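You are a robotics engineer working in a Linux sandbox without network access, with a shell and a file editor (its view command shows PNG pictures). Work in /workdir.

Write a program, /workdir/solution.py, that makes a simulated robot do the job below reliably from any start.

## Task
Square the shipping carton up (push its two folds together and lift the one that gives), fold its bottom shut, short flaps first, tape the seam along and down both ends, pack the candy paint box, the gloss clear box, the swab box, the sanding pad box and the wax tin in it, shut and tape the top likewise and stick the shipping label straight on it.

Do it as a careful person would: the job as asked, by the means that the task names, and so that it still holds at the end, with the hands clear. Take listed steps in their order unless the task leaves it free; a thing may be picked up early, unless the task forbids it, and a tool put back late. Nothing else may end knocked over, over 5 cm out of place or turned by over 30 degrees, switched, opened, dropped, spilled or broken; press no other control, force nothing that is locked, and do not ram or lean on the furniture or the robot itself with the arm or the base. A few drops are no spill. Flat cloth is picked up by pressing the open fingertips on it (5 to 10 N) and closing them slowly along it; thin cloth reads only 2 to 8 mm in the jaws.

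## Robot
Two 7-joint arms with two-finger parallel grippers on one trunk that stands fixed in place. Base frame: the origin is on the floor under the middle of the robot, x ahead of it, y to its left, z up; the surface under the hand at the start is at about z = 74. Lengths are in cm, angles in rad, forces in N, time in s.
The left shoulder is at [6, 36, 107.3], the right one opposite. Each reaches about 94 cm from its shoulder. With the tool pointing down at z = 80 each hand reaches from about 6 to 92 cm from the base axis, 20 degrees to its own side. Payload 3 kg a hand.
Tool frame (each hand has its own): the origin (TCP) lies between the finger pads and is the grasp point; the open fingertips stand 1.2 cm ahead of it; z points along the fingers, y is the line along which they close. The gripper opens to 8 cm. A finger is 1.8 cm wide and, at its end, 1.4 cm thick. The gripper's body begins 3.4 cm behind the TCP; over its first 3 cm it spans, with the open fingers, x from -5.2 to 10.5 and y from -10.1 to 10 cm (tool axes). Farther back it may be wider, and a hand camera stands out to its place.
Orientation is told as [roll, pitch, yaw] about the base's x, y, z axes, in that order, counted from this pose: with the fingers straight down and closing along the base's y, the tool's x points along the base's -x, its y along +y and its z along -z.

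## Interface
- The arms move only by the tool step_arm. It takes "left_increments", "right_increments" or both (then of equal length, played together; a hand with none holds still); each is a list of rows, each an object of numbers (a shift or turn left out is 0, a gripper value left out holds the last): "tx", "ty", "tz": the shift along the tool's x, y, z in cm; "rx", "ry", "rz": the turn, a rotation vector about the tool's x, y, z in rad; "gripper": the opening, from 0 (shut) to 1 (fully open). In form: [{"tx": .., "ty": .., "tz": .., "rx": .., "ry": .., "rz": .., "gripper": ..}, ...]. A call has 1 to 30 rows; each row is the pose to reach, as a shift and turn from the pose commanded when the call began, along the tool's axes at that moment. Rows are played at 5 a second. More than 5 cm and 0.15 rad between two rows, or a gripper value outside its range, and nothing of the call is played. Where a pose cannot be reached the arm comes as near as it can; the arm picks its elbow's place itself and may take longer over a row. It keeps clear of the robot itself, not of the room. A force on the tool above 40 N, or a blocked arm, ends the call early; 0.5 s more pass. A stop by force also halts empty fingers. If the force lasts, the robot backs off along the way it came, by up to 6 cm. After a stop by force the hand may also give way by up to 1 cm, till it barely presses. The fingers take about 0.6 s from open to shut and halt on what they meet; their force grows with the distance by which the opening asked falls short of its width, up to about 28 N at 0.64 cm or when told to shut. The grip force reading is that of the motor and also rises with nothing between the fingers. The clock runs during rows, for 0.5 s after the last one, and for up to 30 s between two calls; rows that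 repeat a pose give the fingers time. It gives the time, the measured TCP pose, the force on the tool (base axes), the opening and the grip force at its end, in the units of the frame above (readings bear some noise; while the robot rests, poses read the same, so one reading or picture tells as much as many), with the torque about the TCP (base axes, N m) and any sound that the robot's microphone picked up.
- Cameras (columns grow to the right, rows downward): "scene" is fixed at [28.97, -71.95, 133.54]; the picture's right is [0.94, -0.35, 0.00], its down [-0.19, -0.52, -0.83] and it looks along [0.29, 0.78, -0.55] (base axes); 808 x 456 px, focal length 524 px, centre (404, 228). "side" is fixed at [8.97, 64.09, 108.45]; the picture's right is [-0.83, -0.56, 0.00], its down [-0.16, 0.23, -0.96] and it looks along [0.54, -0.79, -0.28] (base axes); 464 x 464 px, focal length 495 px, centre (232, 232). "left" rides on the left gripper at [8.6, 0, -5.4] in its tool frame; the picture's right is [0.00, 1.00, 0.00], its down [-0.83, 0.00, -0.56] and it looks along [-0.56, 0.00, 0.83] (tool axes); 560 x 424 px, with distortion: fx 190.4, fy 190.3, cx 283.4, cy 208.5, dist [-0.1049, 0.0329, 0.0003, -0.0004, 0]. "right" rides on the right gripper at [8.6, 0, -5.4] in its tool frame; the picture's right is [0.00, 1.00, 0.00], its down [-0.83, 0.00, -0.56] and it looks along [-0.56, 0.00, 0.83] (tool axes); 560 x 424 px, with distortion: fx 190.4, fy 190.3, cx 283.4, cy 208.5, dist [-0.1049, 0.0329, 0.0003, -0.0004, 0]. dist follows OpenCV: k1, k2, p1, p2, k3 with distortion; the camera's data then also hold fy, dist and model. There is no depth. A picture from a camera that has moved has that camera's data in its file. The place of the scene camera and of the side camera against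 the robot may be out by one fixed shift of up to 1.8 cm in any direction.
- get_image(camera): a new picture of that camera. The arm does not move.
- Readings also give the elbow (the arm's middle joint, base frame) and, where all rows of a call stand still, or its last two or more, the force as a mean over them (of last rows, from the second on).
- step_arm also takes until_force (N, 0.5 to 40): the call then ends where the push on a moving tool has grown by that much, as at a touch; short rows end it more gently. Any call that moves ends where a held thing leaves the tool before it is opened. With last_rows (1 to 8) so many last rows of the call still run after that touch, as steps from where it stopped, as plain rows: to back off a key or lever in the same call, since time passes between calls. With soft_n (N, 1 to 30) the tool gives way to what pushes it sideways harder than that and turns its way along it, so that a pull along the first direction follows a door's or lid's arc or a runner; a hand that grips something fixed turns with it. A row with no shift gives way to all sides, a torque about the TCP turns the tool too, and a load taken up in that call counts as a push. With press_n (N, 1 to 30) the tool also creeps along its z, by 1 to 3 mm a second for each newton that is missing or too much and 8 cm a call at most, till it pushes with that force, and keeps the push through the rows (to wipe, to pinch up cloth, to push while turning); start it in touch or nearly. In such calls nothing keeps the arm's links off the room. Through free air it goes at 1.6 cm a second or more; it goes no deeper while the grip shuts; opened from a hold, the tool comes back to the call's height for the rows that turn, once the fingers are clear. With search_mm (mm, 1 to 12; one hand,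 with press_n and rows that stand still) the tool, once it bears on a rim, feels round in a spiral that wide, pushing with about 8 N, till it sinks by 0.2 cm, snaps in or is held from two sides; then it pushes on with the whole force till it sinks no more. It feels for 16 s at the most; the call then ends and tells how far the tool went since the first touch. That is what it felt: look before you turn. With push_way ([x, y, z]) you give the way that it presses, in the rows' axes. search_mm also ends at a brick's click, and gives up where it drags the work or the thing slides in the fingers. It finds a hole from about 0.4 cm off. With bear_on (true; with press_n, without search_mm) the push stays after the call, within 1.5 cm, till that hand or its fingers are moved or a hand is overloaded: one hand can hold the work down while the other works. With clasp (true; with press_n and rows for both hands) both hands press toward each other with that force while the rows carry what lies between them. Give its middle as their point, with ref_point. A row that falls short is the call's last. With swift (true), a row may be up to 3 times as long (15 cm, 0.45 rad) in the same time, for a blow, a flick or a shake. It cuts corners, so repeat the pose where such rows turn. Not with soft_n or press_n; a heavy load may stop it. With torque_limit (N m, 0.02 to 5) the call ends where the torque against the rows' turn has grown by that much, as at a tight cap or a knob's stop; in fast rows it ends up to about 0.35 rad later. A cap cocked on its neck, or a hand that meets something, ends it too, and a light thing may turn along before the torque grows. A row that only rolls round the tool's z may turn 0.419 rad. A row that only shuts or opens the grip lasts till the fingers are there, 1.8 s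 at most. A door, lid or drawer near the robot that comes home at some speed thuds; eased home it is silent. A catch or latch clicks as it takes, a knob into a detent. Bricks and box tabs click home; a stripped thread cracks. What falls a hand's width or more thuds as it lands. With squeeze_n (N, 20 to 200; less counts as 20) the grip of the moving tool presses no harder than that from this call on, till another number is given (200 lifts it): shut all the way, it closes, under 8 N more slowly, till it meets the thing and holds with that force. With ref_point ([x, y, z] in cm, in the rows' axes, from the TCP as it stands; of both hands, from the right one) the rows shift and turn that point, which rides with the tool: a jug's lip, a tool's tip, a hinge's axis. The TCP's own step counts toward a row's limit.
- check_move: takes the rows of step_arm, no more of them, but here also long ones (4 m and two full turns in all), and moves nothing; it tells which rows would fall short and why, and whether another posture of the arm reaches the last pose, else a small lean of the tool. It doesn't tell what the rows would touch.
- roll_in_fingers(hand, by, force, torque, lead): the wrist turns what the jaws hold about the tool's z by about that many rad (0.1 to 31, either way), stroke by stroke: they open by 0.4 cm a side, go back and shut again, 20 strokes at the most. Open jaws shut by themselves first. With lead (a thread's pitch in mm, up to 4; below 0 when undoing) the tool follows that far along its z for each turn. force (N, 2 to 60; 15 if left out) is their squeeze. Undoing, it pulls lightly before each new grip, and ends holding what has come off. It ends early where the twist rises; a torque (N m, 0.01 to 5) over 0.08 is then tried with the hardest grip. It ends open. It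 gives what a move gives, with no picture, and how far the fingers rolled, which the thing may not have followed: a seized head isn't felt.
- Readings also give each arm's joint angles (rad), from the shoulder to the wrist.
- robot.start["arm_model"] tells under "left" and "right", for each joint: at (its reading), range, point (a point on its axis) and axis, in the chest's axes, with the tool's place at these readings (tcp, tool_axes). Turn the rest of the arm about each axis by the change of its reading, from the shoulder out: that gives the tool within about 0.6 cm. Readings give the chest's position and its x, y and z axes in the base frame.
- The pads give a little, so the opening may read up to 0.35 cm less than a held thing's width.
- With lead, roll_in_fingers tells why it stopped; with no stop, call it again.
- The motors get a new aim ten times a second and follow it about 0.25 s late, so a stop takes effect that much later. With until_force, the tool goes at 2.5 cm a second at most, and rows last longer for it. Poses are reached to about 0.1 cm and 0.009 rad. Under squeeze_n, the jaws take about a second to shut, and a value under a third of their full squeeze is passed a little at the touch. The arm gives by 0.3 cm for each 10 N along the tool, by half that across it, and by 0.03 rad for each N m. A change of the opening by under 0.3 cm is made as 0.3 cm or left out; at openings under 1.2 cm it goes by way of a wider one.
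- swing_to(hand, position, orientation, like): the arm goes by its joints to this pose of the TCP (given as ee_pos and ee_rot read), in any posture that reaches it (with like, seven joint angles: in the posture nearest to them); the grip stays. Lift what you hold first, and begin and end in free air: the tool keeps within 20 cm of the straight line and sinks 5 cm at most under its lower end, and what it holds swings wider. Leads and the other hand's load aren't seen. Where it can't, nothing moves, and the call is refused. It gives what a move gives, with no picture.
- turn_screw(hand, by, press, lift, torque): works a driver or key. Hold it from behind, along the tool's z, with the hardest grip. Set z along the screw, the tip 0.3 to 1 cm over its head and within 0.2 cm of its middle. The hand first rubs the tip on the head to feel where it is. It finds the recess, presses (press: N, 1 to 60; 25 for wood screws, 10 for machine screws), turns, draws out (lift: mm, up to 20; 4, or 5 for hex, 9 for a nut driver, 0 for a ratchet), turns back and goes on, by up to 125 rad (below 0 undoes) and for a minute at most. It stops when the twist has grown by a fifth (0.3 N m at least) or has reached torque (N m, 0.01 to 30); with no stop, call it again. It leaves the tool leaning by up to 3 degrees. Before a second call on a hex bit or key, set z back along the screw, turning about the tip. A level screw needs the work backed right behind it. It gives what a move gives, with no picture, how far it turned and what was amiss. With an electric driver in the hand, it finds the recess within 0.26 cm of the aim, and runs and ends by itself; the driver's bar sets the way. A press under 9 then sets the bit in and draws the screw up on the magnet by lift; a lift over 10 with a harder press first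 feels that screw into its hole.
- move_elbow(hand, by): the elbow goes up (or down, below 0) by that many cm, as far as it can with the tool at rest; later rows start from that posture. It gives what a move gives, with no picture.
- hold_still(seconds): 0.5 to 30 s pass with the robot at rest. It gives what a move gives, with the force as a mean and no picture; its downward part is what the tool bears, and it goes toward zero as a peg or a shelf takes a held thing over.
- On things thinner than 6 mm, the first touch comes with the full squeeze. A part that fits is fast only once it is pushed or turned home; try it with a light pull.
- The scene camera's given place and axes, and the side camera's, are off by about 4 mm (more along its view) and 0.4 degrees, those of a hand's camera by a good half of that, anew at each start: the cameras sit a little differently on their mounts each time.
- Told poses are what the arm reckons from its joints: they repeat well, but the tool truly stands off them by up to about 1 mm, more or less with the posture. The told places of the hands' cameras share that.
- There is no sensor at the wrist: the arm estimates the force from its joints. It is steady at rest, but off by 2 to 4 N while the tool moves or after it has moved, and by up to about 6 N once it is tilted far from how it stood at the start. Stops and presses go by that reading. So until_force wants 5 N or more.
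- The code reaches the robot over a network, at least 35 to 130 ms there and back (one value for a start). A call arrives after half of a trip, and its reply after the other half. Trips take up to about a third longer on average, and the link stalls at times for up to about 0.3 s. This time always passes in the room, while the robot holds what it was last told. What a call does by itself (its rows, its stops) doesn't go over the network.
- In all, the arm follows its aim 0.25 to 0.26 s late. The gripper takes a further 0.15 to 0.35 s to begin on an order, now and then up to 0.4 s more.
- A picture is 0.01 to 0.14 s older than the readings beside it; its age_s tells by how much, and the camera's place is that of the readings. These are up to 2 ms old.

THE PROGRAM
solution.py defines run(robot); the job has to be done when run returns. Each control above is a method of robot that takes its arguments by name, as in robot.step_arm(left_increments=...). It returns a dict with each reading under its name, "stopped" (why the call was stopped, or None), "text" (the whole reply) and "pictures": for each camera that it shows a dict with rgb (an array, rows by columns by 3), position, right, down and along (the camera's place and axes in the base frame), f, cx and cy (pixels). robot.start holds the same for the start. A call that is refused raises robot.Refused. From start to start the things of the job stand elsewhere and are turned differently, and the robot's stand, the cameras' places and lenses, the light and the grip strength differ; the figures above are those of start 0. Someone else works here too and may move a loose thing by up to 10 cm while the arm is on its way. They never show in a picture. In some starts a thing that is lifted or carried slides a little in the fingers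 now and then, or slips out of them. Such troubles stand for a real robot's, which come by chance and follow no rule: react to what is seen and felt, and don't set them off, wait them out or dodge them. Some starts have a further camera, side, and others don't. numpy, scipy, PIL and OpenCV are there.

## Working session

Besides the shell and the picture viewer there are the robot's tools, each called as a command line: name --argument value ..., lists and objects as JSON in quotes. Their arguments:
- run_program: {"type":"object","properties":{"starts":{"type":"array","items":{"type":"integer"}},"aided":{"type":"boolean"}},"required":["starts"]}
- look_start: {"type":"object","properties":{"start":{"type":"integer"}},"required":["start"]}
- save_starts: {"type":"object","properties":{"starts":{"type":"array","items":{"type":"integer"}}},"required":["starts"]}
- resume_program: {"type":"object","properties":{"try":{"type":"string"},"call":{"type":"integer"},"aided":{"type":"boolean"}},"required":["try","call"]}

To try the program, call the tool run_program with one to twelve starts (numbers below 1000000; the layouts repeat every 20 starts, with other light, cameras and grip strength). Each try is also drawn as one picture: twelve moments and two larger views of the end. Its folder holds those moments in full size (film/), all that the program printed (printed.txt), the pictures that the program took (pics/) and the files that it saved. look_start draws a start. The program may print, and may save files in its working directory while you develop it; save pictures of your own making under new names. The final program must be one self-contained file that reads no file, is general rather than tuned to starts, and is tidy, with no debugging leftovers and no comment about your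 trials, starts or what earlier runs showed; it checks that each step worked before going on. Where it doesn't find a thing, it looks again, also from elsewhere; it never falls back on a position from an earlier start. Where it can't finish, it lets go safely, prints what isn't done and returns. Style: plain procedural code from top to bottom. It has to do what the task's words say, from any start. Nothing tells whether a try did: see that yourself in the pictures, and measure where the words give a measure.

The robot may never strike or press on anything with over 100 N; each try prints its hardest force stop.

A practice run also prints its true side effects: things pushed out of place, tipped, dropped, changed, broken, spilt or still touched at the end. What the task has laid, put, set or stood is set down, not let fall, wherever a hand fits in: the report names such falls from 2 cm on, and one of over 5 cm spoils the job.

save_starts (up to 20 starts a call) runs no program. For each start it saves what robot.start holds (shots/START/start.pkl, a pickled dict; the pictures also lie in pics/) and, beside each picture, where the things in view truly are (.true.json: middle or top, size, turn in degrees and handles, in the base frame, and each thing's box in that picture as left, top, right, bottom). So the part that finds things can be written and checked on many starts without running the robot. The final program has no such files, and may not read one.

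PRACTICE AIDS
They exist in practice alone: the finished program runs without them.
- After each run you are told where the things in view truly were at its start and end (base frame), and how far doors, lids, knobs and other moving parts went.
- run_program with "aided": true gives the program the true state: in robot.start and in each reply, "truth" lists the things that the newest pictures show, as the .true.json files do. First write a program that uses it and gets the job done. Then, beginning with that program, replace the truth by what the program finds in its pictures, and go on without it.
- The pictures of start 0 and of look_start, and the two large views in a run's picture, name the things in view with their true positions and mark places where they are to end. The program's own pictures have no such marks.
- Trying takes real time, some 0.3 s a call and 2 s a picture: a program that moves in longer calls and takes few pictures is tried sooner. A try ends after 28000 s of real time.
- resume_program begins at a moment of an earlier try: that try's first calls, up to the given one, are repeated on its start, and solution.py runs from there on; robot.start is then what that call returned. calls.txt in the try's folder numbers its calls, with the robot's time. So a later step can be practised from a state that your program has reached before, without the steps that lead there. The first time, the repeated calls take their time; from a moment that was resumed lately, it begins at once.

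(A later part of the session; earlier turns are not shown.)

```bash
cd /workdir; cat fin/a_head.py fin/b_move.py
```

```text
"""Set up a shipping carton, pack it, tape it shut and label it, with two arms.

Lengths are in cm and angles in degrees. A pose is (position, axes), the axes being the columns of a matrix.
A place is (x, y, yaw). On the carton, across is away from the robot and along follows the seam to the left.
"""
from types import SimpleNamespace

import cv2
import numpy as np
from scipy.spatial.transform import Rotation

X, Y, Z = np.eye(3)
HANDS = ('left', 'right')
TABLE = 74.0
TIP = 1.2                    # fingertips ahead of the TCP
FINGER = 0.9                 # half the width of a finger
CAMERA = 8.6                 # the hand camera's place along the tool's x

LONG, SHORT, WALL, FLAP, CARD = 24.0, 17.0, 10.1, 8.6, 0.35
HINGE_LONG, HINGE_SHORT = 12.15, 8.65    # from the carton's middle to the middle planes of its walls
HALF_SHUT = 50                           # the angle to which folded long flaps spring back
TOP_INVERTED, TOP_UPRIGHT = 92.9, 84.5   # the shut flaps, with the carton on its open flaps and on its bottom

# The tape gun, from the middle of its handle: forward, towards the roll, and along the roll's axis.
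GUN_GRIP, GUN_ROLLER = np.array([5.0, 0.0, 0.8]), np.array([23.4, -3.45, 0.0])
GUN_HEIGHT, GUN_WIDTH = 76.9, 2.2        # the lying gun's handle
TAPE_SHOWS = 0.08                        # the least contrast of tape on card
LABEL, LABEL_HEIGHT = 11.4, 81.5         # the label's length, and its height on the feeder
LABEL_END = 3.3, -4.1                    # where its free end goes, along and across the carton

# The goods in the order of packing. They form a narrow stack that the short flaps can swing past.
# stowed: along, across and height above the carton's floor, the hand's place across, its lean along and its pitch across.
BOARD, FLOOR = 74.8, 74.7
GOODS = [SimpleNamespace(name=name, colour=colour, size=size, stowed=stowed) for name, colour, size, stowed in (
    ('candy paint box', 'red', (10.4, 4.0, 3.8), (2.7, 2.9, -0.25, 2.9, 7, 0)),
    ('gloss clear box', 'blue', (10.4, 4.0, 3.8), (-2.2, -2.4, -0.25, -3.9, -2, 8)),
    ('swab box', 'green', (8.0, 4.5, 2.2), (0.4, 4.0, 3.7, 3.0, 0, 0)),
    ('sanding pad box', 'yellow', (7.4, 5.2, 3.0), (-0.2, -4.1, 3.7, -3.0, 0, 0)),
    ('wax tin', 'grey', (5.2, 5.2, 2.6), (0.4, 3.0, 5.95, 3.0, 0, 0)))]

# Where there is room for both hands: for the flat carton, for folding, packing and taping, and for labelling.
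FLAT_SPOT, STATION, LABEL_SPOT = np.array([[44.5, -15.0, 0.0], [51.0, -10.0, 10.0], [50.0, -5.5, 0.0]])

# A free lane in which the tape gun can be tipped over after it has slipped.
GUN_LANE = np.array([49.0, -57.0, 45.0])

# The parts of the bench that are searched for the goods, the tape gun and the label.
GOODS_AREA, GUN_AREA, LABEL_AREA = np.array([[50.0, 19.5, 0.0], [41.0, -48.0, 0.0], [69.0, -28.5, 0.0]])

# Arm postures (joint angles) from which the moves that follow stay within the joints' ranges.
POSTURES = {
    'left down': [0.09, 0.06, 0.03, 2.21, 0.0, 0.87, 0.12],
    'right down': [0.2, -0.02, 0.13, 2.07, 0.0, 1.1, 0.32],
    'left clasp': [0.49, 0.2, 0.08, 2.32, 1.76, 0.88, 0.68],
    'right clasp': [0.03, 0.06, -0.39, 2.44, 1.05, 1.45, 0.59],
    'left at front flap': [0.38, -0.5, 0.6, 2.7, -0.1, 0.7, -0.35],
    'right at back flap': [-0.3, 0.74, 0.75, 1.2, -0.4, 1.72, -1.35],
    'left on flaps': [0.47, -0.03, 0.2, 2.18, 0.38, 0.7, -0.89],
    'left over gun': [0.06, 0.61, 0.59, 1.63, 0.0, 1.32, -2.35],
    'right elbow out': [-2.03, -0.14, 1.86, 2.5, 0.15, -0.21, -1.15],
    'right at gun': [-2.2, 0.75, 1.55, 2.72, -1.6, 0.3, -2.5],
    'right taping high': [-1.89, 1.2, 1.35, 2.5, -1.95, 0.0, 1.25],
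    'right taping low': [-1.74, 1.31, 1.18, 2.37, -2.36, -0.05, 1.56],
    'right gun hanging': [-2.4, 1.5, 1.84, 2.6, -0.8, 1.0, -0.76],
    'right at label': [-0.56, 0.08, 0.71, 2.51, -2.75, 0.4, 1.25],
    'right labelling': [-1.37, 1.3, 1.51, 2.53, -0.7, 0.7, -2.64],
}

state = SimpleNamespace()


class Trouble(Exception):
    """A step that did not work."""


# ---------------------------------------------------------------- geometry

def sin(degrees):
    return np.sin(np.radians(degrees))


def cos(degrees):
    return np.cos(np.radians(degrees))


def unit(vector):
    return np.asarray(vector, float) / np.linalg.norm(vector)


def rot(axis, degrees):
    return Rotation.from_rotvec(unit(axis) * np.radians(degrees)).as_matrix()


def axes(z, x):
    """Tool axes with the fingers along z and the camera towards x."""
    z = unit(z)
    x = unit(x - z * (x @ z))
    return np.column_stack([x, np.cross(z, x), z])


DOWN = axes(-Z, -X)


def at_height(point, z):
    return np.array([point[0], point[1], z])


def shifted(pose, by):
    return pose[0] + by, pose[1]


def raised(poses, by):
    return {hand: shifted(pose, Z * by) for hand, pose in poses.items()}


def tip_at(point, turn, edge=0):
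    """The pose that puts the fingertips (edge: -1 or 1 for their edges along the tool's x) at a point."""
    return point - turn @ [edge * FINGER, 0, TIP], turn


def between(start, end, share):
    twist = Rotation.from_matrix(start[1].T @ end[1]).as_rotvec()
    return start[0] + (end[0] - start[0]) * share, start[1] @ Rotation.from_rotvec(twist * share).as_matrix()


def apart(one, other):
    """The distance (cm) and the turn (rad) between two poses."""
    return np.linalg.norm(other[0] - one[0]), Rotation.from_matrix(one[1].T @ other[1]).magnitude()


# ---------------------------------------------------------------- moving the arms

def measured(hand):
    turn = Rotation.from_euler('xyz', state.last[hand + '_ee_rot']).as_matrix()
    return np.array(state.last[hand + '_ee_pos']), turn @ DOWN


def force(hand):
    return np.array(state.last[hand + '_wrist_force'])


def opening(hand):
    return state.last[hand + '_gripper_width']


def take_reply(reply):
    state.last = reply
    LOG_HEARD(reply)


def rows_through(waypoints, step, turn):
    """Fill a list of {hand: pose} with poses in between, so that no row is longer than step and turn."""
    rows, now = [], dict(state.aim)
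    for goal in waypoints:
        gaps = [apart(now[hand], pose) for hand, pose in goal.items()]
        count = max(1, int(np.ceil(max(max(far / step, twist / turn) for far, twist in gaps) - 1e-6)))
        rows += [{hand: between(now[hand], pose, k / count) for hand, pose in goal.items()}
                 for k in range(1, count + 1)]
        now.update(goal)
    return rows


def follow(waypoints, grip=None, step=4.0, turn=0.14, may_stop=False, **options):
    """Move one hand or both through waypoints, with the fingers opened to grip (cm). True if they got there."""
    rows = rows_through(waypoints, step, turn)
    for first in range(0, len(rows), 30):
        part, increments = rows[first:first + 30], {}
        for hand in part[0]:
            origin, frame = state.aim[hand]
            increments[hand + '_increments'] = []
            for row in part:
                values = [*frame.T @ (row[hand][0] - origin), *Rotation.from_matrix(frame.T @ row[hand][1]).as_rotvec()]
                increment = dict(zip(('tx', 'ty', 'tz', 'rx', 'ry', 'rz'), map(float, values)))
                if grip is not None:
                    increment['gripper'] = float(min(1.0, grip / 8))
                increments[hand + '_increments'].append(increment)
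        take_reply(state.robot.step_arm(**increments, **options))
        state.aim.update(part[-1])
        stop = state.last['stopped']
        if stop or 'out of reach' in state.last['text']:
            LOG('!!', stop, [line[:230] for line in state.last['text'].split('\n') if 'out of reach' in line])
            state.aim.update({hand: measured(hand) for hand in part[0]})
            if not stop and all(np.less(apart(state.aim[hand], pose), (1.5, 0.1)).all() for hand, pose in part[-1].items()):
                continue
            if may_stop:
                return False
            raise Trouble('a move ended early: ' + (stop or 'out of reach'))
    return True


def move(hand, pose, **options):
    return follow([{hand: pose}], **options)


def shift(hand, by, **options):
    return move(hand, shifted(state.aim[hand], by), **options)


def shift_both(left, right, **options):
    return follow([{'left': shifted(state.aim['left'], left), 'right': shifted(state.aim['right'], right)}], **options)


def move_exactly(hand, pose, **options):
    """Move through free air, then take out what earlier touches have left between aim and pose."""
    move(hand, pose, **options)
    state.aim[hand] = measured(hand)
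    move(hand, pose)


def set_grip(hand, width):
    follow([{hand: state.aim[hand]}] * 7, grip=width, may_stop=True)


def wait(seconds):
    take_reply(state.robot.hold_still(seconds=seconds))


def arm_pose(hand, joints):
    """The tool's pose at these joint angles, and its Jacobian (shifts in units of 30 cm)."""
    model = state.arms[hand]
    turn, offset, points, hinges = np.eye(3), np.zeros(3), [], []
    for point, axis, angle in zip(np.array(model['point']), np.array(model['axis']), joints - model['at']):
        points.append(turn @ point + offset)
        hinges.append(turn @ axis)
        joint = rot(axis, np.degrees(angle))
        offset, turn = offset + turn @ (point - joint @ point), turn @ joint
    tcp = turn @ model['tcp'] + offset
    jacobian = np.vstack([np.cross(hinges, tcp - np.array(points)).T / 30, np.transpose(hinges)])
    tool = Rotation.from_matrix(turn @ np.transpose(model['tool_axes'])).as_matrix()
    return (tcp + state.last['chest position'], tool), jacobian


def joints_for(hand, joints, position, turn=None):
    """Joint angles near the given ones that bring the tool to a position and, if given, to these axes."""
    low, high = np.transpose(state.arms[hand]['range'])
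    joints, margin = np.array(joints, float), 0.25 if turn is None else 0.08
    for _ in range(40):
        (tcp, tool), jacobian = arm_pose(hand, joints)
        error = (position - tcp) / 30
        if turn is not None:
            error = np.r_[error, Rotation.from_matrix(turn @ tool.T).as_rotvec()]
        jacobian = jacobian[:len(error)]
        change = jacobian.T @ np.linalg.solve(jacobian @ jacobian.T + 2e-3 * np.eye(len(error)), error)
        largest = np.abs(change).max()
        joints = np.clip(joints + change * min(1, 0.3 / (largest + 1e-9)), low + margin, high - margin)
        if largest < 1e-3:
            break
    return joints


def swing(hand, pose, joints):
    """Go by the joints to a pose. Where the arm finds no way, go a part of the way so and the rest in a line."""
    now = np.array(state.last[hand + '_joint angles'])
    for share in 1, 0.9, 0.8, 0.65, 0.5, 0.3:
        like = now + (joints - now) * share
        position, turn = pose if share == 1 else arm_pose(hand, like)[0]
        orientation = Rotation.from_matrix(turn @ DOWN.T).as_euler('xyz')
        try:
            take_reply(state.robot.swing_to(hand=hand, position=position.tolist(), orientation=orientation.tolist(),
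                                            like=like.tolist()))
        except state.robot.Refused:
            LOG('!! refused', hand, share, like)
            continue
        state.aim[hand] = measured(hand)
        if state.last['stopped']:
            raise Trouble('a swing ended early: ' + state.last['stopped'])
        if share == 1:
            return
        break
    move(hand, pose)


def straying(hand, start, end):
    """How far the TCP leaves the straight line when the joints go from start to end."""
    one, midway, other = (arm_pose(hand, joints)[0][0] for joints in (start, (start + end) / 2, end))
    return np.linalg.norm(midway - (one + other) / 2)


def travel(hand, pose, posture, rise=0.0, roll=0.0):
    """Go by the joints to a pose in a named posture (its last joint turned on by roll), on an arc rise high."""
    start, origin = np.array(state.last[hand + '_joint angles']), measured(hand)[0]
    end = joints_for(hand, np.array(POSTURES[f'{hand} {posture}']) + np.radians(roll) * np.eye(7)[6], *pose)
    for hops in range(1 + int(np.abs(end - start).max() / 0.8), 12):
        stops = [joints_for(hand, start + (end - start) * share,
                            origin + (pose[0] - origin) * share + Z * rise * sin(180 * share))
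                 for share in np.arange(1, hops) / hops]
        if max(straying(hand, *pair) for pair in zip([start] + stops, stops + [end])) < 3:
            break
    for joints in stops:
        swing(hand, arm_pose(hand, joints)[0], joints)
    swing(hand, pose, end)


def swing_elbow():
    """Bring the right arm into the posture between those with its elbow up and those with it out to the side."""
    travel('right', arm_pose('right', np.array(POSTURES['right elbow out']))[0], 'elbow out')


def park(hand, rise=4.0):
    """Bring a hand to its own side, fingers down, clear of the work."""
    if hand == 'right' and state.last['right_joint angles'][0] < -1.6:
        swing_elbow()
    travel(hand, (np.array([48.0, 36.0 if hand == 'left' else -44.0, 106.0]), DOWN), 'down', rise)


def back_off(hand):
    """Draw a hand back from whatever it touches, and raise it."""
    state.aim[hand] = measured(hand)
    shift(hand, -state.aim[hand][1][:, 2] * 2, step=1, may_stop=True)
    shift(hand, Z * max(2.0, 104 - state.aim[hand][0][2]), step=2, may_stop=True)
```

```bash
cd /workdir; cat fin/g_pack.py
```

```text
# ---------------------------------------------------------------- packing

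def is_packed(good, carton):
    """Look into the carton from above it for one of the goods."""
    way, over, base = good.stowed[:3]
    length, width, _ = good.size
    aim = at_height(carton, 0) + rot(Z, carton[2]) @ [over, way, 0] + Z * carton[2]
    place, quality = match([look('left')], good.colour, good_shape(good, FLOOR + max(base, 0)), aim, 4, 30 * (length > width))
    LOG_FIT(good.name, 'packed', {'packed': (place, quality)})
    return quality > 0.25


def pack(good):
    """Take one of the goods from above and set it down at its place in the carton."""
    length, width, height = good.size
    way, over, base, hand_over, tilt, pitch = good.stowed
    side = 1 if over >= 0 else -1
    off_centre, depth = hand_over - over, min(0.9, height - 1.7)
    shape, turns = good_shape(good, BOARD), length > width

    def taking(place, above=0.0):
        forward = rot(Z, place[2]) @ X
        return (at_height(place, BOARD + height - depth + above) + forward * off_centre,
                axes(-Z, -side * forward) @ rot(Y, -pitch))

    def setting(share, above):
        across, along, _ = rot(Z, carton[2]).T
        lean = rot(across, tilt * share)
        foot = (at_height(carton, FLOOR + base + above + width / 2 * abs(sin(tilt * share)))
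                + along * way * share + across * (over + (side * 2.65 - hand_over) * (1 - share)))
        return (foot + lean @ (across * off_centre + Z * (height - depth)),
                lean @ axes(-Z, -side * across) @ rot(Y, -pitch * share))

    def views_of(target, higher):
        return [look_from('left', view_pose(target, -X, 10, 100 + higher))]

    def check_hold():
        LOG('hold', opening('left'))
        if not width - 0.55 < opening('left') < width + 0.15:
            raise Trouble(f'the {good.name} is not in the fingers')

    carton = find_standing(TOP_UPRIGHT)[0]
    place = find('the ' + good.name, views_of, {'good': (good.colour, shape)}, GOODS_AREA, 24, 90 * turns, 0.4)[0]
    lowest = -90 if side > 0 else -30                # the wrist's range
    place[2] = (place[2] - lowest) % 180 + lowest if turns else carton[2] - 90
    travel('left', taking(place, 20), 'down', roll=place[2] + 90 * (side - 1))
    place = close_in('the ' + good.name, 'left', lambda place: taking(place, 6), good.colour, shape, place, 45 * turns,
                     width + 2.4)
    move('left', taking(place), step=1.5, until_force=10)
    if not near(match([look('left')], good.colour, shape, place, 3, 20 * turns, 0.5)[0], place, 0.8, 6):
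        raise Trouble(f'the {good.name} has been moved')
    above_board, above_carton = ((at_height(position, 99), turn) for position, turn in (taking(place), setting(0, 0)))
    try:
        set_grip('left', 0)
        check_hold()
        shift('left', Z * 3, step=1.5)
        move('left', above_board)
        check_hold()
        move('left', above_carton)
        check_hold()
        move('left', setting(0, 7.5 - base / 2), step=2, until_force=10)
    except Trouble:
        if opening('left') > width - 0.55 and state.aim['left'][0][2] > taking(place, 1)[0][2]:
            follow([{'left': shifted(state.aim['left'], Z * (99 - state.aim['left'][0][2]))}, {'left': above_board}])
            move('left', taking(place), step=1.5, until_force=8, may_stop=True)
        set_grip('left', width + 2.4)
        raise
    follow([{'left': setting(1, above)} for above in (4.2 - base / 2, 0.5, 0.05)], step=0.8, until_force=8, may_stop=True)
    LOG('set', measured('left')[0] - setting(1, 0)[0], FF())
    set_grip('left', width + 0.5)
    shift('left', -state.aim['left'][1][:, 2] * 2.5, step=1)
    move('left', setting(0, 7.5 - base / 2), step=2)
    move('left', above_carton)
    if not is_packed(good, carton):
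        raise Trouble(f'the {good.name} is not in the carton')
```

```bash
cd /workdir; cat fin/c_look.py fin/c_seek.py
```

```text
# ---------------------------------------------------------------- matching outlines in the hand cameras' pictures

def ramp(values, low, high):
    return np.clip((values - low) / (high - low), 0, 1)


# How much a pixel is of a colour, from the logarithms of red / green, blue / green and its brightness.
COLOURS = {
    'card': lambda r, b, light: ramp(r - b, 0.17, 0.33) * ramp(r, 0.0, 0.08),
    'red': lambda r, b, light: ramp(r + b, 0.12, 0.4) * ramp(r, 0.1, 0.25),
    'blue': lambda r, b, light: ramp(b - r, 0.15, 0.45) * ramp(b, 0.0, 0.1),
    'green': lambda r, b, light: ramp(-r, 0.0, 0.38) * ramp(-b, -0.05, 0.05),
    'yellow': lambda r, b, light: ramp(-b - 1.5 * np.abs(r - 0.08), 0.25, 0.5),
    'grey': lambda r, b, light: ramp(np.hypot(r, b), 0.2, 0.1),
    'white': lambda r, b, light: ramp(np.hypot(r, b), 0.2, 0.12) * ramp(light, -0.2, 0.25),
}


def log_colours(picture):
    return np.log(cv2.GaussianBlur(picture['rgb'].astype(np.float32), (0, 0), 0.7) + 4)


def grey_of(picture):
    """The colour that a camera gives the grey body of its own hand."""
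    return np.median(log_colours(picture)[380:420, 100:460], axis=(0, 1))


def view_from(picture, grey, width):
    """A picture's true colours, the part that the hand (open by width) leaves free, and the camera's pose."""
    red, green, blue = np.moveaxis(log_colours(picture) - grey, 2, 0)
    rows, columns = np.indices(red.shape)
    free = (rows > 3) & (rows < np.where(np.abs(columns - picture['cx']) < 9 * width - 6, 352, 256))
    return SimpleNamespace(lens=picture, colours=(red - green, blue - green, (red + green + blue) / 3),
                           free=free.astype(np.float32), position=np.array(picture['position']),
                           frame=np.column_stack([picture['right'], picture['down'], picture['along']]))


def look(hand, width=None):
    picture = state.robot.get_image(camera=hand)['pictures'][hand]
    KEEP(hand, picture)
    return view_from(picture, state.grey[hand], width or opening(hand))


def seen_from(view, origin, frame):
    """The same view, with its camera's pose told in another frame."""
    return SimpleNamespace(**vars(view) | {'position': (view.position - origin) @ frame, 'frame': frame.T @ view.frame})


def on_screen(view, points):
    """Where points fall on the plane one unit in front of the camera."""
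    local = (points - view.position) @ view.frame
    return local[..., :2] / np.maximum(local[..., 2:], 0.5)


def sample(view, image, points):
    """An image's values where the camera sees these points (an array of n x m x 3), 0 outside it."""
    lens, flat = view.lens, on_screen(view, points)
    squared = (flat ** 2).sum(axis=-1, keepdims=True)
    bent = flat * (1 + lens['dist'][0] * squared + lens['dist'][1] * squared ** 2)
    pixels = np.clip(bent * [lens['f'], lens['fy']] + [lens['cx'], lens['cy']], -9, 9999)
    return cv2.remap(image, pixels.astype(np.float32), None, cv2.INTER_LINEAR)


def prism(outline, low, high):
    """The faces of an upright prism."""
    bottom, top = (np.array([[*corner, z] for corner in outline]) for z in (low, high))
    return [bottom, top] + [np.array([bottom[k - 1], bottom[k], top[k], top[k - 1]]) for k in range(len(outline))]


def block(half_x, half_y, low, high, x=0.0, y=0.0):
    return prism([(x + u * half_x, y + v * half_y) for u, v in ((-1, -1), (1, -1), (1, 1), (-1, 1))], low, high)


def drum(radius, low, high, x=0.0, y=0.0):
    return prism([(x + radius * cos(angle), y + radius * sin(angle)) for angle in range(0, 360, 15)], low, high)


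def placed(points, places):
    """Points (n x 3) turned and shifted to each of the places (x, y, yaw)."""
    x, y, yaw = np.atleast_2d(places).T[..., None]
    u, v, w = points.T
    return np.stack([x + u * cos(yaw) - v * sin(yaw), y + u * sin(yaw) + v * cos(yaw), w + 0 * x], axis=-1)


def outline(view, faces, place, spacing):
    """Points on the outline of the faces as the camera sees them at a place, and the way outward from each."""
    eye = rot(Z, -place[2]) @ (view.position - [place[0], place[1], 0])
    edges = {tuple(sorted((tuple(face[k - 1]), tuple(face[k])))) for face in faces for k in range(len(face))}
    points, normals = [], []
    for start, end in np.array(sorted(edges)):
        count = int(np.ceil(np.linalg.norm(end - start) / spacing))
        points += [start + (end - start) * (k + 0.5) / count for k in range(count)] * 2
        normal = unit(np.cross(end - start, start - eye))
        normals += [normal] * count + [-normal] * count
    points, normals = np.array(points), np.array(normals)
    probes = on_screen(view, placed(points + normals * 0.01, place)[0])
    covered = np.zeros(len(points), bool)
    for face in faces:
        corners = on_screen(view, placed(face, place)[0])
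        sides, spokes = np.roll(corners, -1, axis=0) - corners, probes[:, None] - corners
        turns = sides[:, 0] * spokes[..., 1] - sides[:, 1] * spokes[..., 0]
        covered |= (turns > 0).all(axis=1) | (turns < 0).all(axis=1)
    return points[~covered], normals[~covered]


def contrast(view, image, points, normals, places, depth):
    """For each place, how many of the outline's points have the colour inside them and not outside."""
    total = []
    for some in np.array_split(places, 1 + len(places) // 2000):
        step = sum(sample(view, image, placed(points - normals * gap, some))
                   - sample(view, image, placed(points + normals * gap, some)) for gap in (depth / 2.5, depth)) / 2
        total.append((step * sample(view, view.free, placed(points, some))).sum(axis=1))
    return np.concatenate(total)


def match(views, colour, faces, guess, reach, turn, step=1.0):
    """The place (x, y, yaw), within reach and turn of a guess, where the faces' outline fits a colour's edges best,
    and the share of that outline which shows there."""
    images = [cv2.GaussianBlur(COLOURS[colour](*view.colours).astype(np.float32), (0, 0), 1.2) for view in views]
    radius = max(np.hypot(face[:, 0], face[:, 1]).max() for face in faces)
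    place, shifts, turns = np.array(guess, float), int(reach / step), int(np.radians(turn) * radius / step)
    while step > 0.03:
        grid = np.mgrid[-shifts:shifts + 1, -shifts:shifts + 1, -turns:turns + 1].reshape(3, -1).T
        places = place + grid * [step, step, np.degrees(step / radius)]
        outlines = [outline(view, faces, place, radius / 12) for view in views]
        score = sum(contrast(view, image, *edge, places, max(1.5 * step, 0.4))
                    for view, image, edge in zip(views, images, outlines))
        place, step, shifts, turns = places[score.argmax()], step / 2, 2, 2 if turn else 0
    count = sum(len(points) for points, _ in outlines)
    shown = sum(sample(view, view.free, placed(points, place)).sum() for view, (points, _) in zip(views, outlines))
    LOG_MATCH(colour, place - guess, score.max() / max(shown, 0.7 * count))
    return place, score.max() / max(shown, 0.7 * count)


# ---------------------------------------------------------------- the shapes of things

FLAT_SHAPE = block(13.75, 20.3, TABLE, TABLE + 0.7, y=-0.3)
GUN_HUB = drum(3.6, 2.4, 2.5, x=12.6, y=2.56)


def gun_looks(attitude, yaw=0):
    """The colour and shape by which the tape gun is known on the bench: handle and hub, side plate, or handle and roll."""
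    handle = block(6.5, GUN_WIDTH / 2, -1.5, 1.5, x=0.6)
    if attitude == 'hub up':
        colour, faces = 'red', handle + GUN_HUB
    elif attitude == 'hub down':
        colour, faces = 'grey', prism([(5.3, 1.4), (5.3, -4.2), (16, -4.2), (23.9, 2.9), (23.3, 3.7)], 2.7, 2.9)
    else:
        standing = rot(Y, -21) @ rot(X, -90)
        colour, faces = 'card', [face @ standing.T for face in handle + drum(5.3, -2.5, 2.5, x=12.6, y=2.56)]
    return colour, [face @ rot(Z, yaw).T + Z * GUN_HEIGHT for face in faces]


def handle_shape(height, pitch):
    return [face @ rot(Y, pitch).T + Z * height for face in block(6.5, GUN_WIDTH / 2, -1.5, 1.5)]


def lying_shape(angle, near=WALL / 2 + FLAP):
    """The carton on one long wall, its short walls raised by angle, reaching near towards the robot."""
    lean = np.array([-cos(angle), sin(angle)]) * HINGE_SHORT
    middle = np.array([0, TABLE + CARD / 2 + lean[1]])
    corners = [middle + [side * (HINGE_LONG + CARD / 2), level * CARD / 2] + level * lean
               for side, level in ((-1, -1), (1, -1), (1, 1), (-1, 1))]
    return [face[:, [2, 0, 1]] for face in prism(corners, -near, WALL / 2 + FLAP)]


def standing_shape(top, short, long):
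    """The standing carton with its upper short and long flaps folded inward by these angles."""
    faces = block(HINGE_SHORT + 0.15, HINGE_LONG + 0.15, TABLE, top - 0.2)
    for out, half, hinge, drop, angle in ((X, 11.9, HINGE_SHORT, 0.25, long), (Y, 8.2, HINGE_LONG, 0.55, short)):
        for side in (out, -out):
            root, wide = side * (hinge + 0.1) + Z * (top - drop), np.cross(Z, side) * half
            end = root + FLAP * (Z * cos(angle) - side * sin(angle))
            faces.append(np.array([root - wide, root + wide, end + wide, end - wide]))
    return faces


def standing_shapes(top):
    return {flaps: standing_shape(top, *flaps) for flaps in ((0, 0), (90, 0), (90, 15), (90, HALF_SHUT), (90, 90))}


def good_shape(good, base):
    length, width, height = good.size
    if length == width:
        return drum(width / 2, base + height - 0.3, base + height)
    return block(length / 2, width / 2, base, base + height)


def label_shape(height):
    return block(LABEL / 2, 3.8, height, height)[:1]


# ---------------------------------------------------------------- finding things

def half_turns(degrees):
    """The same angle between -180 and 180."""
    return (degrees + 180) % 360 - 180


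def near(place, other, distance, turn):
    return np.hypot(*(place - other)[:2]) < distance and abs(half_turns(place[2] - other[2])) < turn


def view_pose(target, side, back, height):
    """Fingers down, with the camera back from the target towards side."""
    return at_height(at_height(target, 0) + side * (back - CAMERA), height), axes(-Z, side)


def look_from(hand, pose, posture='down', rise=3.0, roll=0.0):
    if np.greater(apart(state.aim[hand], pose), (0.5, 0.05)).any():
        travel(hand, pose, posture, rise, roll)
    if opening(hand) < 4:
        set_grip(hand, 6)
    return look(hand)


def find(name, views_of, looks, area, reach, turn, clear, step=1.0):
    """Search an area for a thing, if need be again from higher up and from either side.
    Gives its place, the key of the looks (colour and shape) that fit it best, and the views."""
    for aside, higher in (0, 0), (0, 5), (7, 5), (-7, 5):
        views = views_of(area + Y * aside, higher)
        fits = {key: match(views, colour, faces, area, reach, turn, step) for key, (colour, faces) in looks.items()}
        best = max(fits, key=lambda key: fits[key][1])
        LOG_FIT(name, best, fits)
        if fits[best][1] > clear:
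            return fits[best][0], best, views
    raise Trouble(name + ' was not found')


def close_in(name, hand, hover, colour, faces, place, turn, grip):
    """Hover over a thing and look again, until it lies right where the hand is aimed."""
    for _ in range(4):
        move(hand, hover(place), grip=grip)
        aimed, (place, quality) = place, match([look(hand)], colour, faces, place, 12, turn)
        LOG_FIT(name, 'near', {'near': (place, quality)})
        if quality < 0.4:
            break
        if near(place, aimed, 1.5, 5):
            return place
    raise Trouble(name + ' was lost from sight')


def find_carton(shapes, area):
    """Look at the carton with both hands, from the left and from the right."""
    def views_of(target, higher):
        return [look_from(hand, view_pose(target, rot(Z, area[2]) @ unit([-0.6, side, 0]), 22, 113 + higher), roll=-50)
                for hand, side in zip(HANDS, (1, -1))]

    looks = {key: ('card', faces) for key, faces in shapes.items()}
    place, shape, views = find('the carton', views_of, looks, area, 14, 40, 0.28)
    return place + state.bias, shape, views


def check_carton(hands, faces, place):
    """Look from where the hands hover whether the carton is still at its place."""
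    seen, quality = match([look(hand) for hand in hands], 'card', faces, place, 12, 20)
    LOG(' hover', seen - place, quality)
    if quality > 0.3 and not near(seen, place, 1.5, 4):
        raise Trouble('the carton has been moved')


def tape_along(views, place, top):
    """How much more amber than the card beside it the carton is along its seam and on both end walls."""
    middle, (across, along, _) = at_height(place, top), rot(Z, place[2]).T
    spots = [middle + along * way for way in np.linspace(-10, 10, 7)]
    spots += [middle + along * side * (HINGE_LONG + CARD / 2) - Z * 2.5 for side in (1, -1)]
    points = np.array(spots)[:, None] + across * np.array([-4.6, -4, 4, 4.6, -1, -0.4, 0.4, 1])[:, None]
    left, right = (sample(view, view.colours[0] - view.colours[1], points) for view in views)
    left, right = (amber[:, 4:].mean(axis=1) - amber[:, :4].mean(axis=1) for amber in (left, right))
    LOG('tape shows', left, right)
    return [*np.maximum(left, right)[:-2], left[-2], right[-1]]
```

```bash
cd /workdir; cat fin/d_square.py fin/e_flaps.py
```

```text
# ---------------------------------------------------------------- squaring the carton up

def pinch(way):
    """How hard the hands push towards each other."""
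    return (force('left') - force('right')) @ way / 2


def slide_flat(place):
    """Press the fingertips of both hands on the flat carton and slide it to where its folds can be reached."""
    def hands(share, above=0.0):
        now = place + (FLAT_SPOT - place) * share
        frame = rot(Z, now[2])
        return {hand: tip_at(at_height(now, height[hand] + above) + frame @ [-2.0, along, 0], frame @ axes(-Z, Y))
                for hand, along in (('left', 14.0), ('right', -10.0))}

    height = {hand: TABLE + 1.3 for hand in HANDS}
    follow([hands(0, 12)], grip=4.4)
    follow([hands(0, 1)], step=2.5, until_force=15)
    idle = {hand: force(hand)[2] for hand in HANDS}
    for _ in range(8):
        follow([hands(0)], step=0.4)
        light = [hand for hand in HANDS if force(hand)[2] - idle[hand] < 5]
        if not light:
            break
        height.update({hand: height[hand] - 0.13 for hand in light})
    follow([hands(share) for share in np.linspace(0, 1, 6)[1:]], step=0.7, turn=0.04)
    shift_both(Z * 12, Z * 12)


def tube(corner, angle, lean):
    """The lying carton, opened by angle and leaning on its lower right corner: its left fold, the way up its
    short walls and the way out of the right one."""
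    up = Z * sin(angle - lean) - Y * cos(angle - lean)
    return corner + LONG * (Y * cos(lean) + Z * sin(lean)), up, np.cross(X, up)


def corner_of(place, angle):
    return at_height(place, TABLE + CARD) + Y * (SHORT * cos(angle) - LONG) / 2


def leaning(tilt):
    """Fingers that close along x and point down, the wrist leaning to the left by tilt."""
    return rot(X, -tilt) @ axes(-Z, Y)


def prise_open(place):
    """Push the folds together, lift the right one, and crease the walls so far that they stay half open."""
    first = corner_of(place, 0)
    last = first - Y * 10

    def hands(angle, squeeze, corner):
        tilt = np.interp(angle, [38, 100], [0, 42])
        rise = max(2.2 * sin(tilt), 11.4 * sin(tilt) - 4.6 * cos(tilt) + 0.8)    # keeps the camera off the table
        fold, up, out = tube(corner, angle, np.degrees(np.arcsin(rise / LONG)))
        heel = max(0.0, 1 - angle / 25)                                          # keeps the hand off the tape roll
        left = fold + Y * (CARD * sin(angle) * (1 - tilt / 42) - squeeze) - Z * 0.15
        right = corner + up * SHORT + out * CARD + Y * squeeze - Z * (0.4 - 0.3 * heel)
        return {'left': tip_at(left, leaning(tilt), -1), 'right': tip_at(right, rot(Y, -5.5 * heel) @ leaning(0), 1)}

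    follow([raised(hands(2, -1.0, first), 12)], grip=4.4)
    follow([hands(2, -1.0, first)], step=1.5, until_force=15)
    idle, squeeze = pinch(Y), -0.2
    while True:
        follow([hands(2, squeeze, first)], step=0.3)
        push = pinch(Y) - idle
        if push > 26:
            break
        squeeze += min(0.3, (29 - push) * 0.02)
        if squeeze > 1.8:
            raise Trouble('the folds were not between the hands')
    LOG('pinch', push, squeeze, FF())
    for angles in np.linspace(2, 10, 9), np.linspace(10, 60, 22), np.linspace(60, 100, 13):
        follow([hands(angle, np.interp(angle, [6, 20, 40], [squeeze, 0.3, 0.1]),
                      first + (last - first) * np.interp(angle, [22, 60], [0, 1])) for angle in angles[1:]])
    wait(3)
    follow([hands(angle, 0.1, last) for angle in np.linspace(100, 50, 15)[1:]])
    shift('left', Y + Z * 0.3, step=1)
    shift('left', Z * 5, step=2)
    return last


def overfold(corner, start, from_above):
    """Take the half open carton by its short walls and hold it far past square, so that it springs back to square."""
    def hands(angle, squeeze=0.1, slid=0.0):
        share = np.clip((angle - 50) / 40, 0, 1)
        fold, up, out = tube(corner + Y * slid, angle, max(0.0, angle - 90))
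        left = fold + up * (6.4 + share) - out * (CARD - squeeze)
        right = corner + up * SHORT + out * CARD + Y * (squeeze + slid) - Z * (0.4 + share)
        return {'left': tip_at(left, leaning(10 + 42 * share), -1),
                'right': tip_at(right, leaning(-np.interp(angle, [90, 135], [0, 42])), 1)}

    if from_above:
        follow([raised(hands(start, -2), 14), hands(start, -2)], grip=4.4, step=2)
    else:
        follow([{'left': shifted(hands(start)['left'], Y + Z), 'right': hands(start)['right']}], step=2)
    follow([hands(start)], step=0.5)
    follow([hands(angle) for angle in np.arange(start, 90, 2.5)])
    follow([hands(angle, 0.2, np.interp(angle, [105, 134], [0, 4])) for angle in np.linspace(90, 134, 23)])
    wait(4.5)
    follow([hands(angle, 0.2, 4) for angle in np.linspace(134, 98, 16)[1:]])
    shift_both(Y * 1.5 + Z * 0.3, -Y * 8, step=0.5)
    shift_both(Z * 16, Z * 12)


def square_up():
    """Work on the lying carton, a look before each move, until its walls stand square."""
    shapes = {0: FLAT_SHAPE} | {angle: lying_shape(angle) for angle in (30, 40, 50, 60, 70, 80, 90)}
    for _ in range(6):
        place, angle, _ = find_carton(shapes, FLAT_SPOT)
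        if angle == 90:
            return
        if angle:
            overfold(corner_of(place, angle), angle, from_above=True)
        elif near(place, FLAT_SPOT, 1.2, 2.5):
            overfold(prise_open(place), 50, from_above=False)
        else:
            slide_flat(place)
    raise Trouble('the carton would not stay square')


# ---------------------------------------------------------------- carrying the carton between both hands

ROLLED = rot(Y, 90)


def clasp_poses(middle, frame, half):
    """Both hands' fingertips half from middle along the frame's y, cameras towards its z."""
    frame = frame @ rot(Y, -10)
    return {hand: tip_at(middle + frame @ [0, side * half, FINGER], frame @ axes([0, -side * cos(15), -sin(15)], Z), 1)
            for hand, side in zip(HANDS, (1, -1))}


def reach_for_clasp(middle, frame):
    """Bring both hands beside the carton, above where they will clasp it."""
    along, above = frame[:, 1], at_height(middle, 104)
    shift_both(Y * 6, -Y * 6)
    for hand, pose in clasp_poses(above, np.column_stack([np.cross(along, Z), along, Z]), 21).items():
        travel(hand, pose, 'clasp', rise=3)
    follow([clasp_poses(above - Z * 7, frame, 17)], grip=3.6)


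def clasp(middle, frame):
    """Close both hands on the carton's short walls. Gives their half distance."""
    follow([clasp_poses(middle, frame, 14.5)], grip=3.6)
    follow([clasp_poses(middle, frame, 13.0)], step=1.0)
    idle = pinch(frame[:, 1])
    for half in np.arange(12.15, 11.3, -0.1):
        follow([clasp_poses(middle, frame, half)], step=0.5)
        if pinch(frame[:, 1]) - idle > 8:
            LOG('clasp', half, pinch(frame[:, 1]) - idle)
            return half
    raise Trouble('the carton was not between the hands')


def carry(start, goal, height):
    """Clasp the carton at start, roll it at a height and set it down at goal (both poses of the clasp)."""
    half = clasp(*start)
    aloft = [(at_height(middle, height), frame) for middle, frame in (start, goal)]
    try:
        follow([clasp_poses(*aloft[0], half)], step=2)
        follow([clasp_poses(*between(*aloft, share), half) for share in np.linspace(0, 1, 17)[1:]])
        follow([clasp_poses(at_height(goal[0], min(height, goal[0][2] + 1)), goal[1], half)], step=2)
        follow([clasp_poses(*goal, half)], step=0.4)
        LOG('down', FF())
    except Trouble:
        shift_both(-Z * 12, -Z * 12, step=1, until_force=8, may_stop=True)
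        raise
    finally:
        shift_both(goal[1][:, 1] * 2.5, -goal[1][:, 1] * 2.5, step=1, may_stop=True)


def holding_carton(place, top):
    """The clasp's pose on the carton when it stands at a place, on its open flaps or on its bottom."""
    frame = rot(Z, place[2])
    if top == TOP_INVERTED:
        return at_height(place, 88.5), frame @ ROLLED
    return at_height(place, TABLE) + frame @ [-5.05, 0, 8.3], frame


def carry_to(spot, start, top, height):
    """Carry the carton to a spot. The clasp sets it there more exactly than the cameras see it,
    so what they see next tells by how much they are off."""
    goal = holding_carton(spot, top)
    carry(start, goal, height)
    follow([clasp_poses(at_height(spot, 96), goal[1], 18), clasp_poses(at_height(spot, 104), rot(Z, spot[2]), 21)])
    place = find_carton(standing_shapes(top) | {'lying': lying_shape(90)}, spot)[0]
    if near(place, spot, 1.2, 2.5):
        state.bias = state.bias + 0.8 * (spot - place)
    LOG('bias', state.bias)


def stand_up():
    """Roll the lying carton on to its top flaps at the station."""
    shapes = {'lying': lying_shape(90), 'standing': standing_shape(TOP_INVERTED, 0, 0)}
    place, posture, _ = find_carton(shapes, FLAT_SPOT)
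    if posture == 'lying':
        frame = rot(Z, place[2])
        grasp = at_height(place, TABLE + CARD + SHORT / 2) - frame[:, 0] * 0.85
        reach_for_clasp(grasp, frame)
        carry_to(STATION, (grasp, frame), TOP_INVERTED, 96)
    if find_carton(shapes, STATION)[1] != 'standing':
        raise Trouble('the carton is still lying')


def carton_posture():
    """Where the taped carton is, and whether it is inverted, lying or upright."""
    shapes = {'standing': standing_shape(TOP_UPRIGHT, 0, 0), 'lying': lying_shape(90, WALL / 2 + CARD)}
    place, posture, views = find_carton(shapes, STATION)
    if posture == 'standing':
        posture = 'inverted' if min(tape_along(views, place, TOP_INVERTED)[-2:]) > TAPE_SHOWS else 'upright'
    return place, posture


def turn_over():
    """Roll the carton twice, from its open flaps on to its side and on to its bottom."""
    place, posture = carton_posture()
    if posture == 'inverted':
        start, place = holding_carton(place, TOP_INVERTED), np.array([44.85, -11.0, 0.0])
        reach_for_clasp(*start)
        carry(start, (at_height(place, TABLE + CARD + SHORT / 2) - X * 0.85, np.eye(3)), 95)
    if posture != 'upright':
        frame = rot(Z, place[2])
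        grasp = at_height(place, TABLE + CARD + SHORT / 2) + frame @ [3.05, 0, 5.05]
        if posture == 'lying':
            reach_for_clasp(grasp, frame)
        follow([clasp_poses(grasp + Z * 3, turn, 14.5) for turn in (frame, frame @ ROLLED)])
        carry_to(STATION, (grasp, frame @ ROLLED), TOP_UPRIGHT, 96)
    if carton_posture()[1] != 'upright':
        raise Trouble('the carton does not stand on its bottom')


def find_standing(top, spot=STATION, slack=3.0):
    """Find the standing carton, and bring it to a spot if it is off by more than slack.
    Gives its place, the angles of its upper short and long flaps, and the views."""
    for _ in range(3):
        place, flaps, views = find_carton(standing_shapes(top), spot)
        if near(place, spot, slack, 2 * slack):
            return place, flaps, views
        start = holding_carton(place, top)
        reach_for_clasp(*start)
        carry_to(spot, start, top, start[0][2] + 0.3)
    raise Trouble('the carton would not stay at its place')


# ---------------------------------------------------------------- folding the flaps

def folding(hinge, inward, camera, angle, clear=0.0):
    """The pose of a wide open hand whose one finger pushes a flap, folded inward by angle."""
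    along, back = inward * sin(angle) + Z * cos(angle), Z * sin(angle) - inward * cos(angle)
    fingers, sideways = inward * sin(20) - Z * cos(20), inward * cos(20) + Z * sin(20)
    tip = hinge + along * 4.2 + back * (CARD / 2 + 0.7 * abs(sideways @ back) + clear)
    return tip - sideways * 4.7 - fingers * TIP, axes(fingers, camera)


def fold_short_flaps(place, top, flaps):
    """Fold both short flaps far into the carton and hold them there, so that they stay level."""
    across, along, _ = rot(Z, place[2]).T

    def hands(angle, clear=0.0):
        return {hand: folding(at_height(place, top - 0.55) + along * side * HINGE_LONG, -along * side, -across, angle, clear)
                for hand, side in zip(HANDS, (1, -1))}

    follow([raised(hands(0, 2), 12)], grip=8)
    check_carton(HANDS, standing_shape(top, *flaps), place)
    follow([hands(0, 2)], step=2, until_force=10)
    follow([hands(angle) for angle in np.linspace(0, 150, 26)])
    LOG('short', FF())
    wait(8)
    follow([hands(angle) for angle in np.linspace(150, 55, 10)[1:]])
    follow([raised(hands(55), 14)])


def fold_long_flaps(place, top):
    """Fold both long flaps down and hold them there, so that they stay half shut."""
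    across, along, _ = rot(Z, place[2]).T

    def hands(angle, clear=0.0, aside=0.0):
        return {hand: folding(at_height(place, top - 0.2) - across * side * HINGE_SHORT + along * side * aside,
                              across * side, along * side, angle, clear) for hand, side in zip(HANDS, (1, -1))}

    for hand, posture in zip(HANDS, ('at front flap', 'at back flap')):
        travel(hand, raised(hands(0, 2, 20), 12)[hand], posture)
    follow([raised(hands(0, 2, 18), 2)], grip=8)
    follow([hands(0, 2)], step=2.5)
    shut = follow([hands(angle) for angle in np.linspace(0, 90, 19)], until_force=22, may_stop=True)
    LOG('long', FF())
    if shut:
        wait(8)
    last = (25, 0) if shut else (0, 2)
    follow([hands(angle, last[1]) for angle in np.linspace(90 if shut else 30, last[0], 8)[1:]])
    follow([raised(hands(*last, 18), 2), raised(hands(*last, 22), 12)])
    if not shut:
        raise Trouble('the long flaps are blocked')


def fold_flaps(top):
    """The short flaps are folded twice, as the carton may slide the first time and leave one of them too high."""
    place, flaps, _ = find_standing(top)
    if flaps[1] < HALF_SHUT:
        for _ in range(2):
            fold_short_flaps(place, top, flaps)
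            place, flaps, _ = find_standing(top)
        if flaps[0] == 90:
            fold_long_flaps(place, top)
            flaps = find_standing(top)[1]
    if flaps[1] < HALF_SHUT:
        raise Trouble('the flaps did not stay folded')
```

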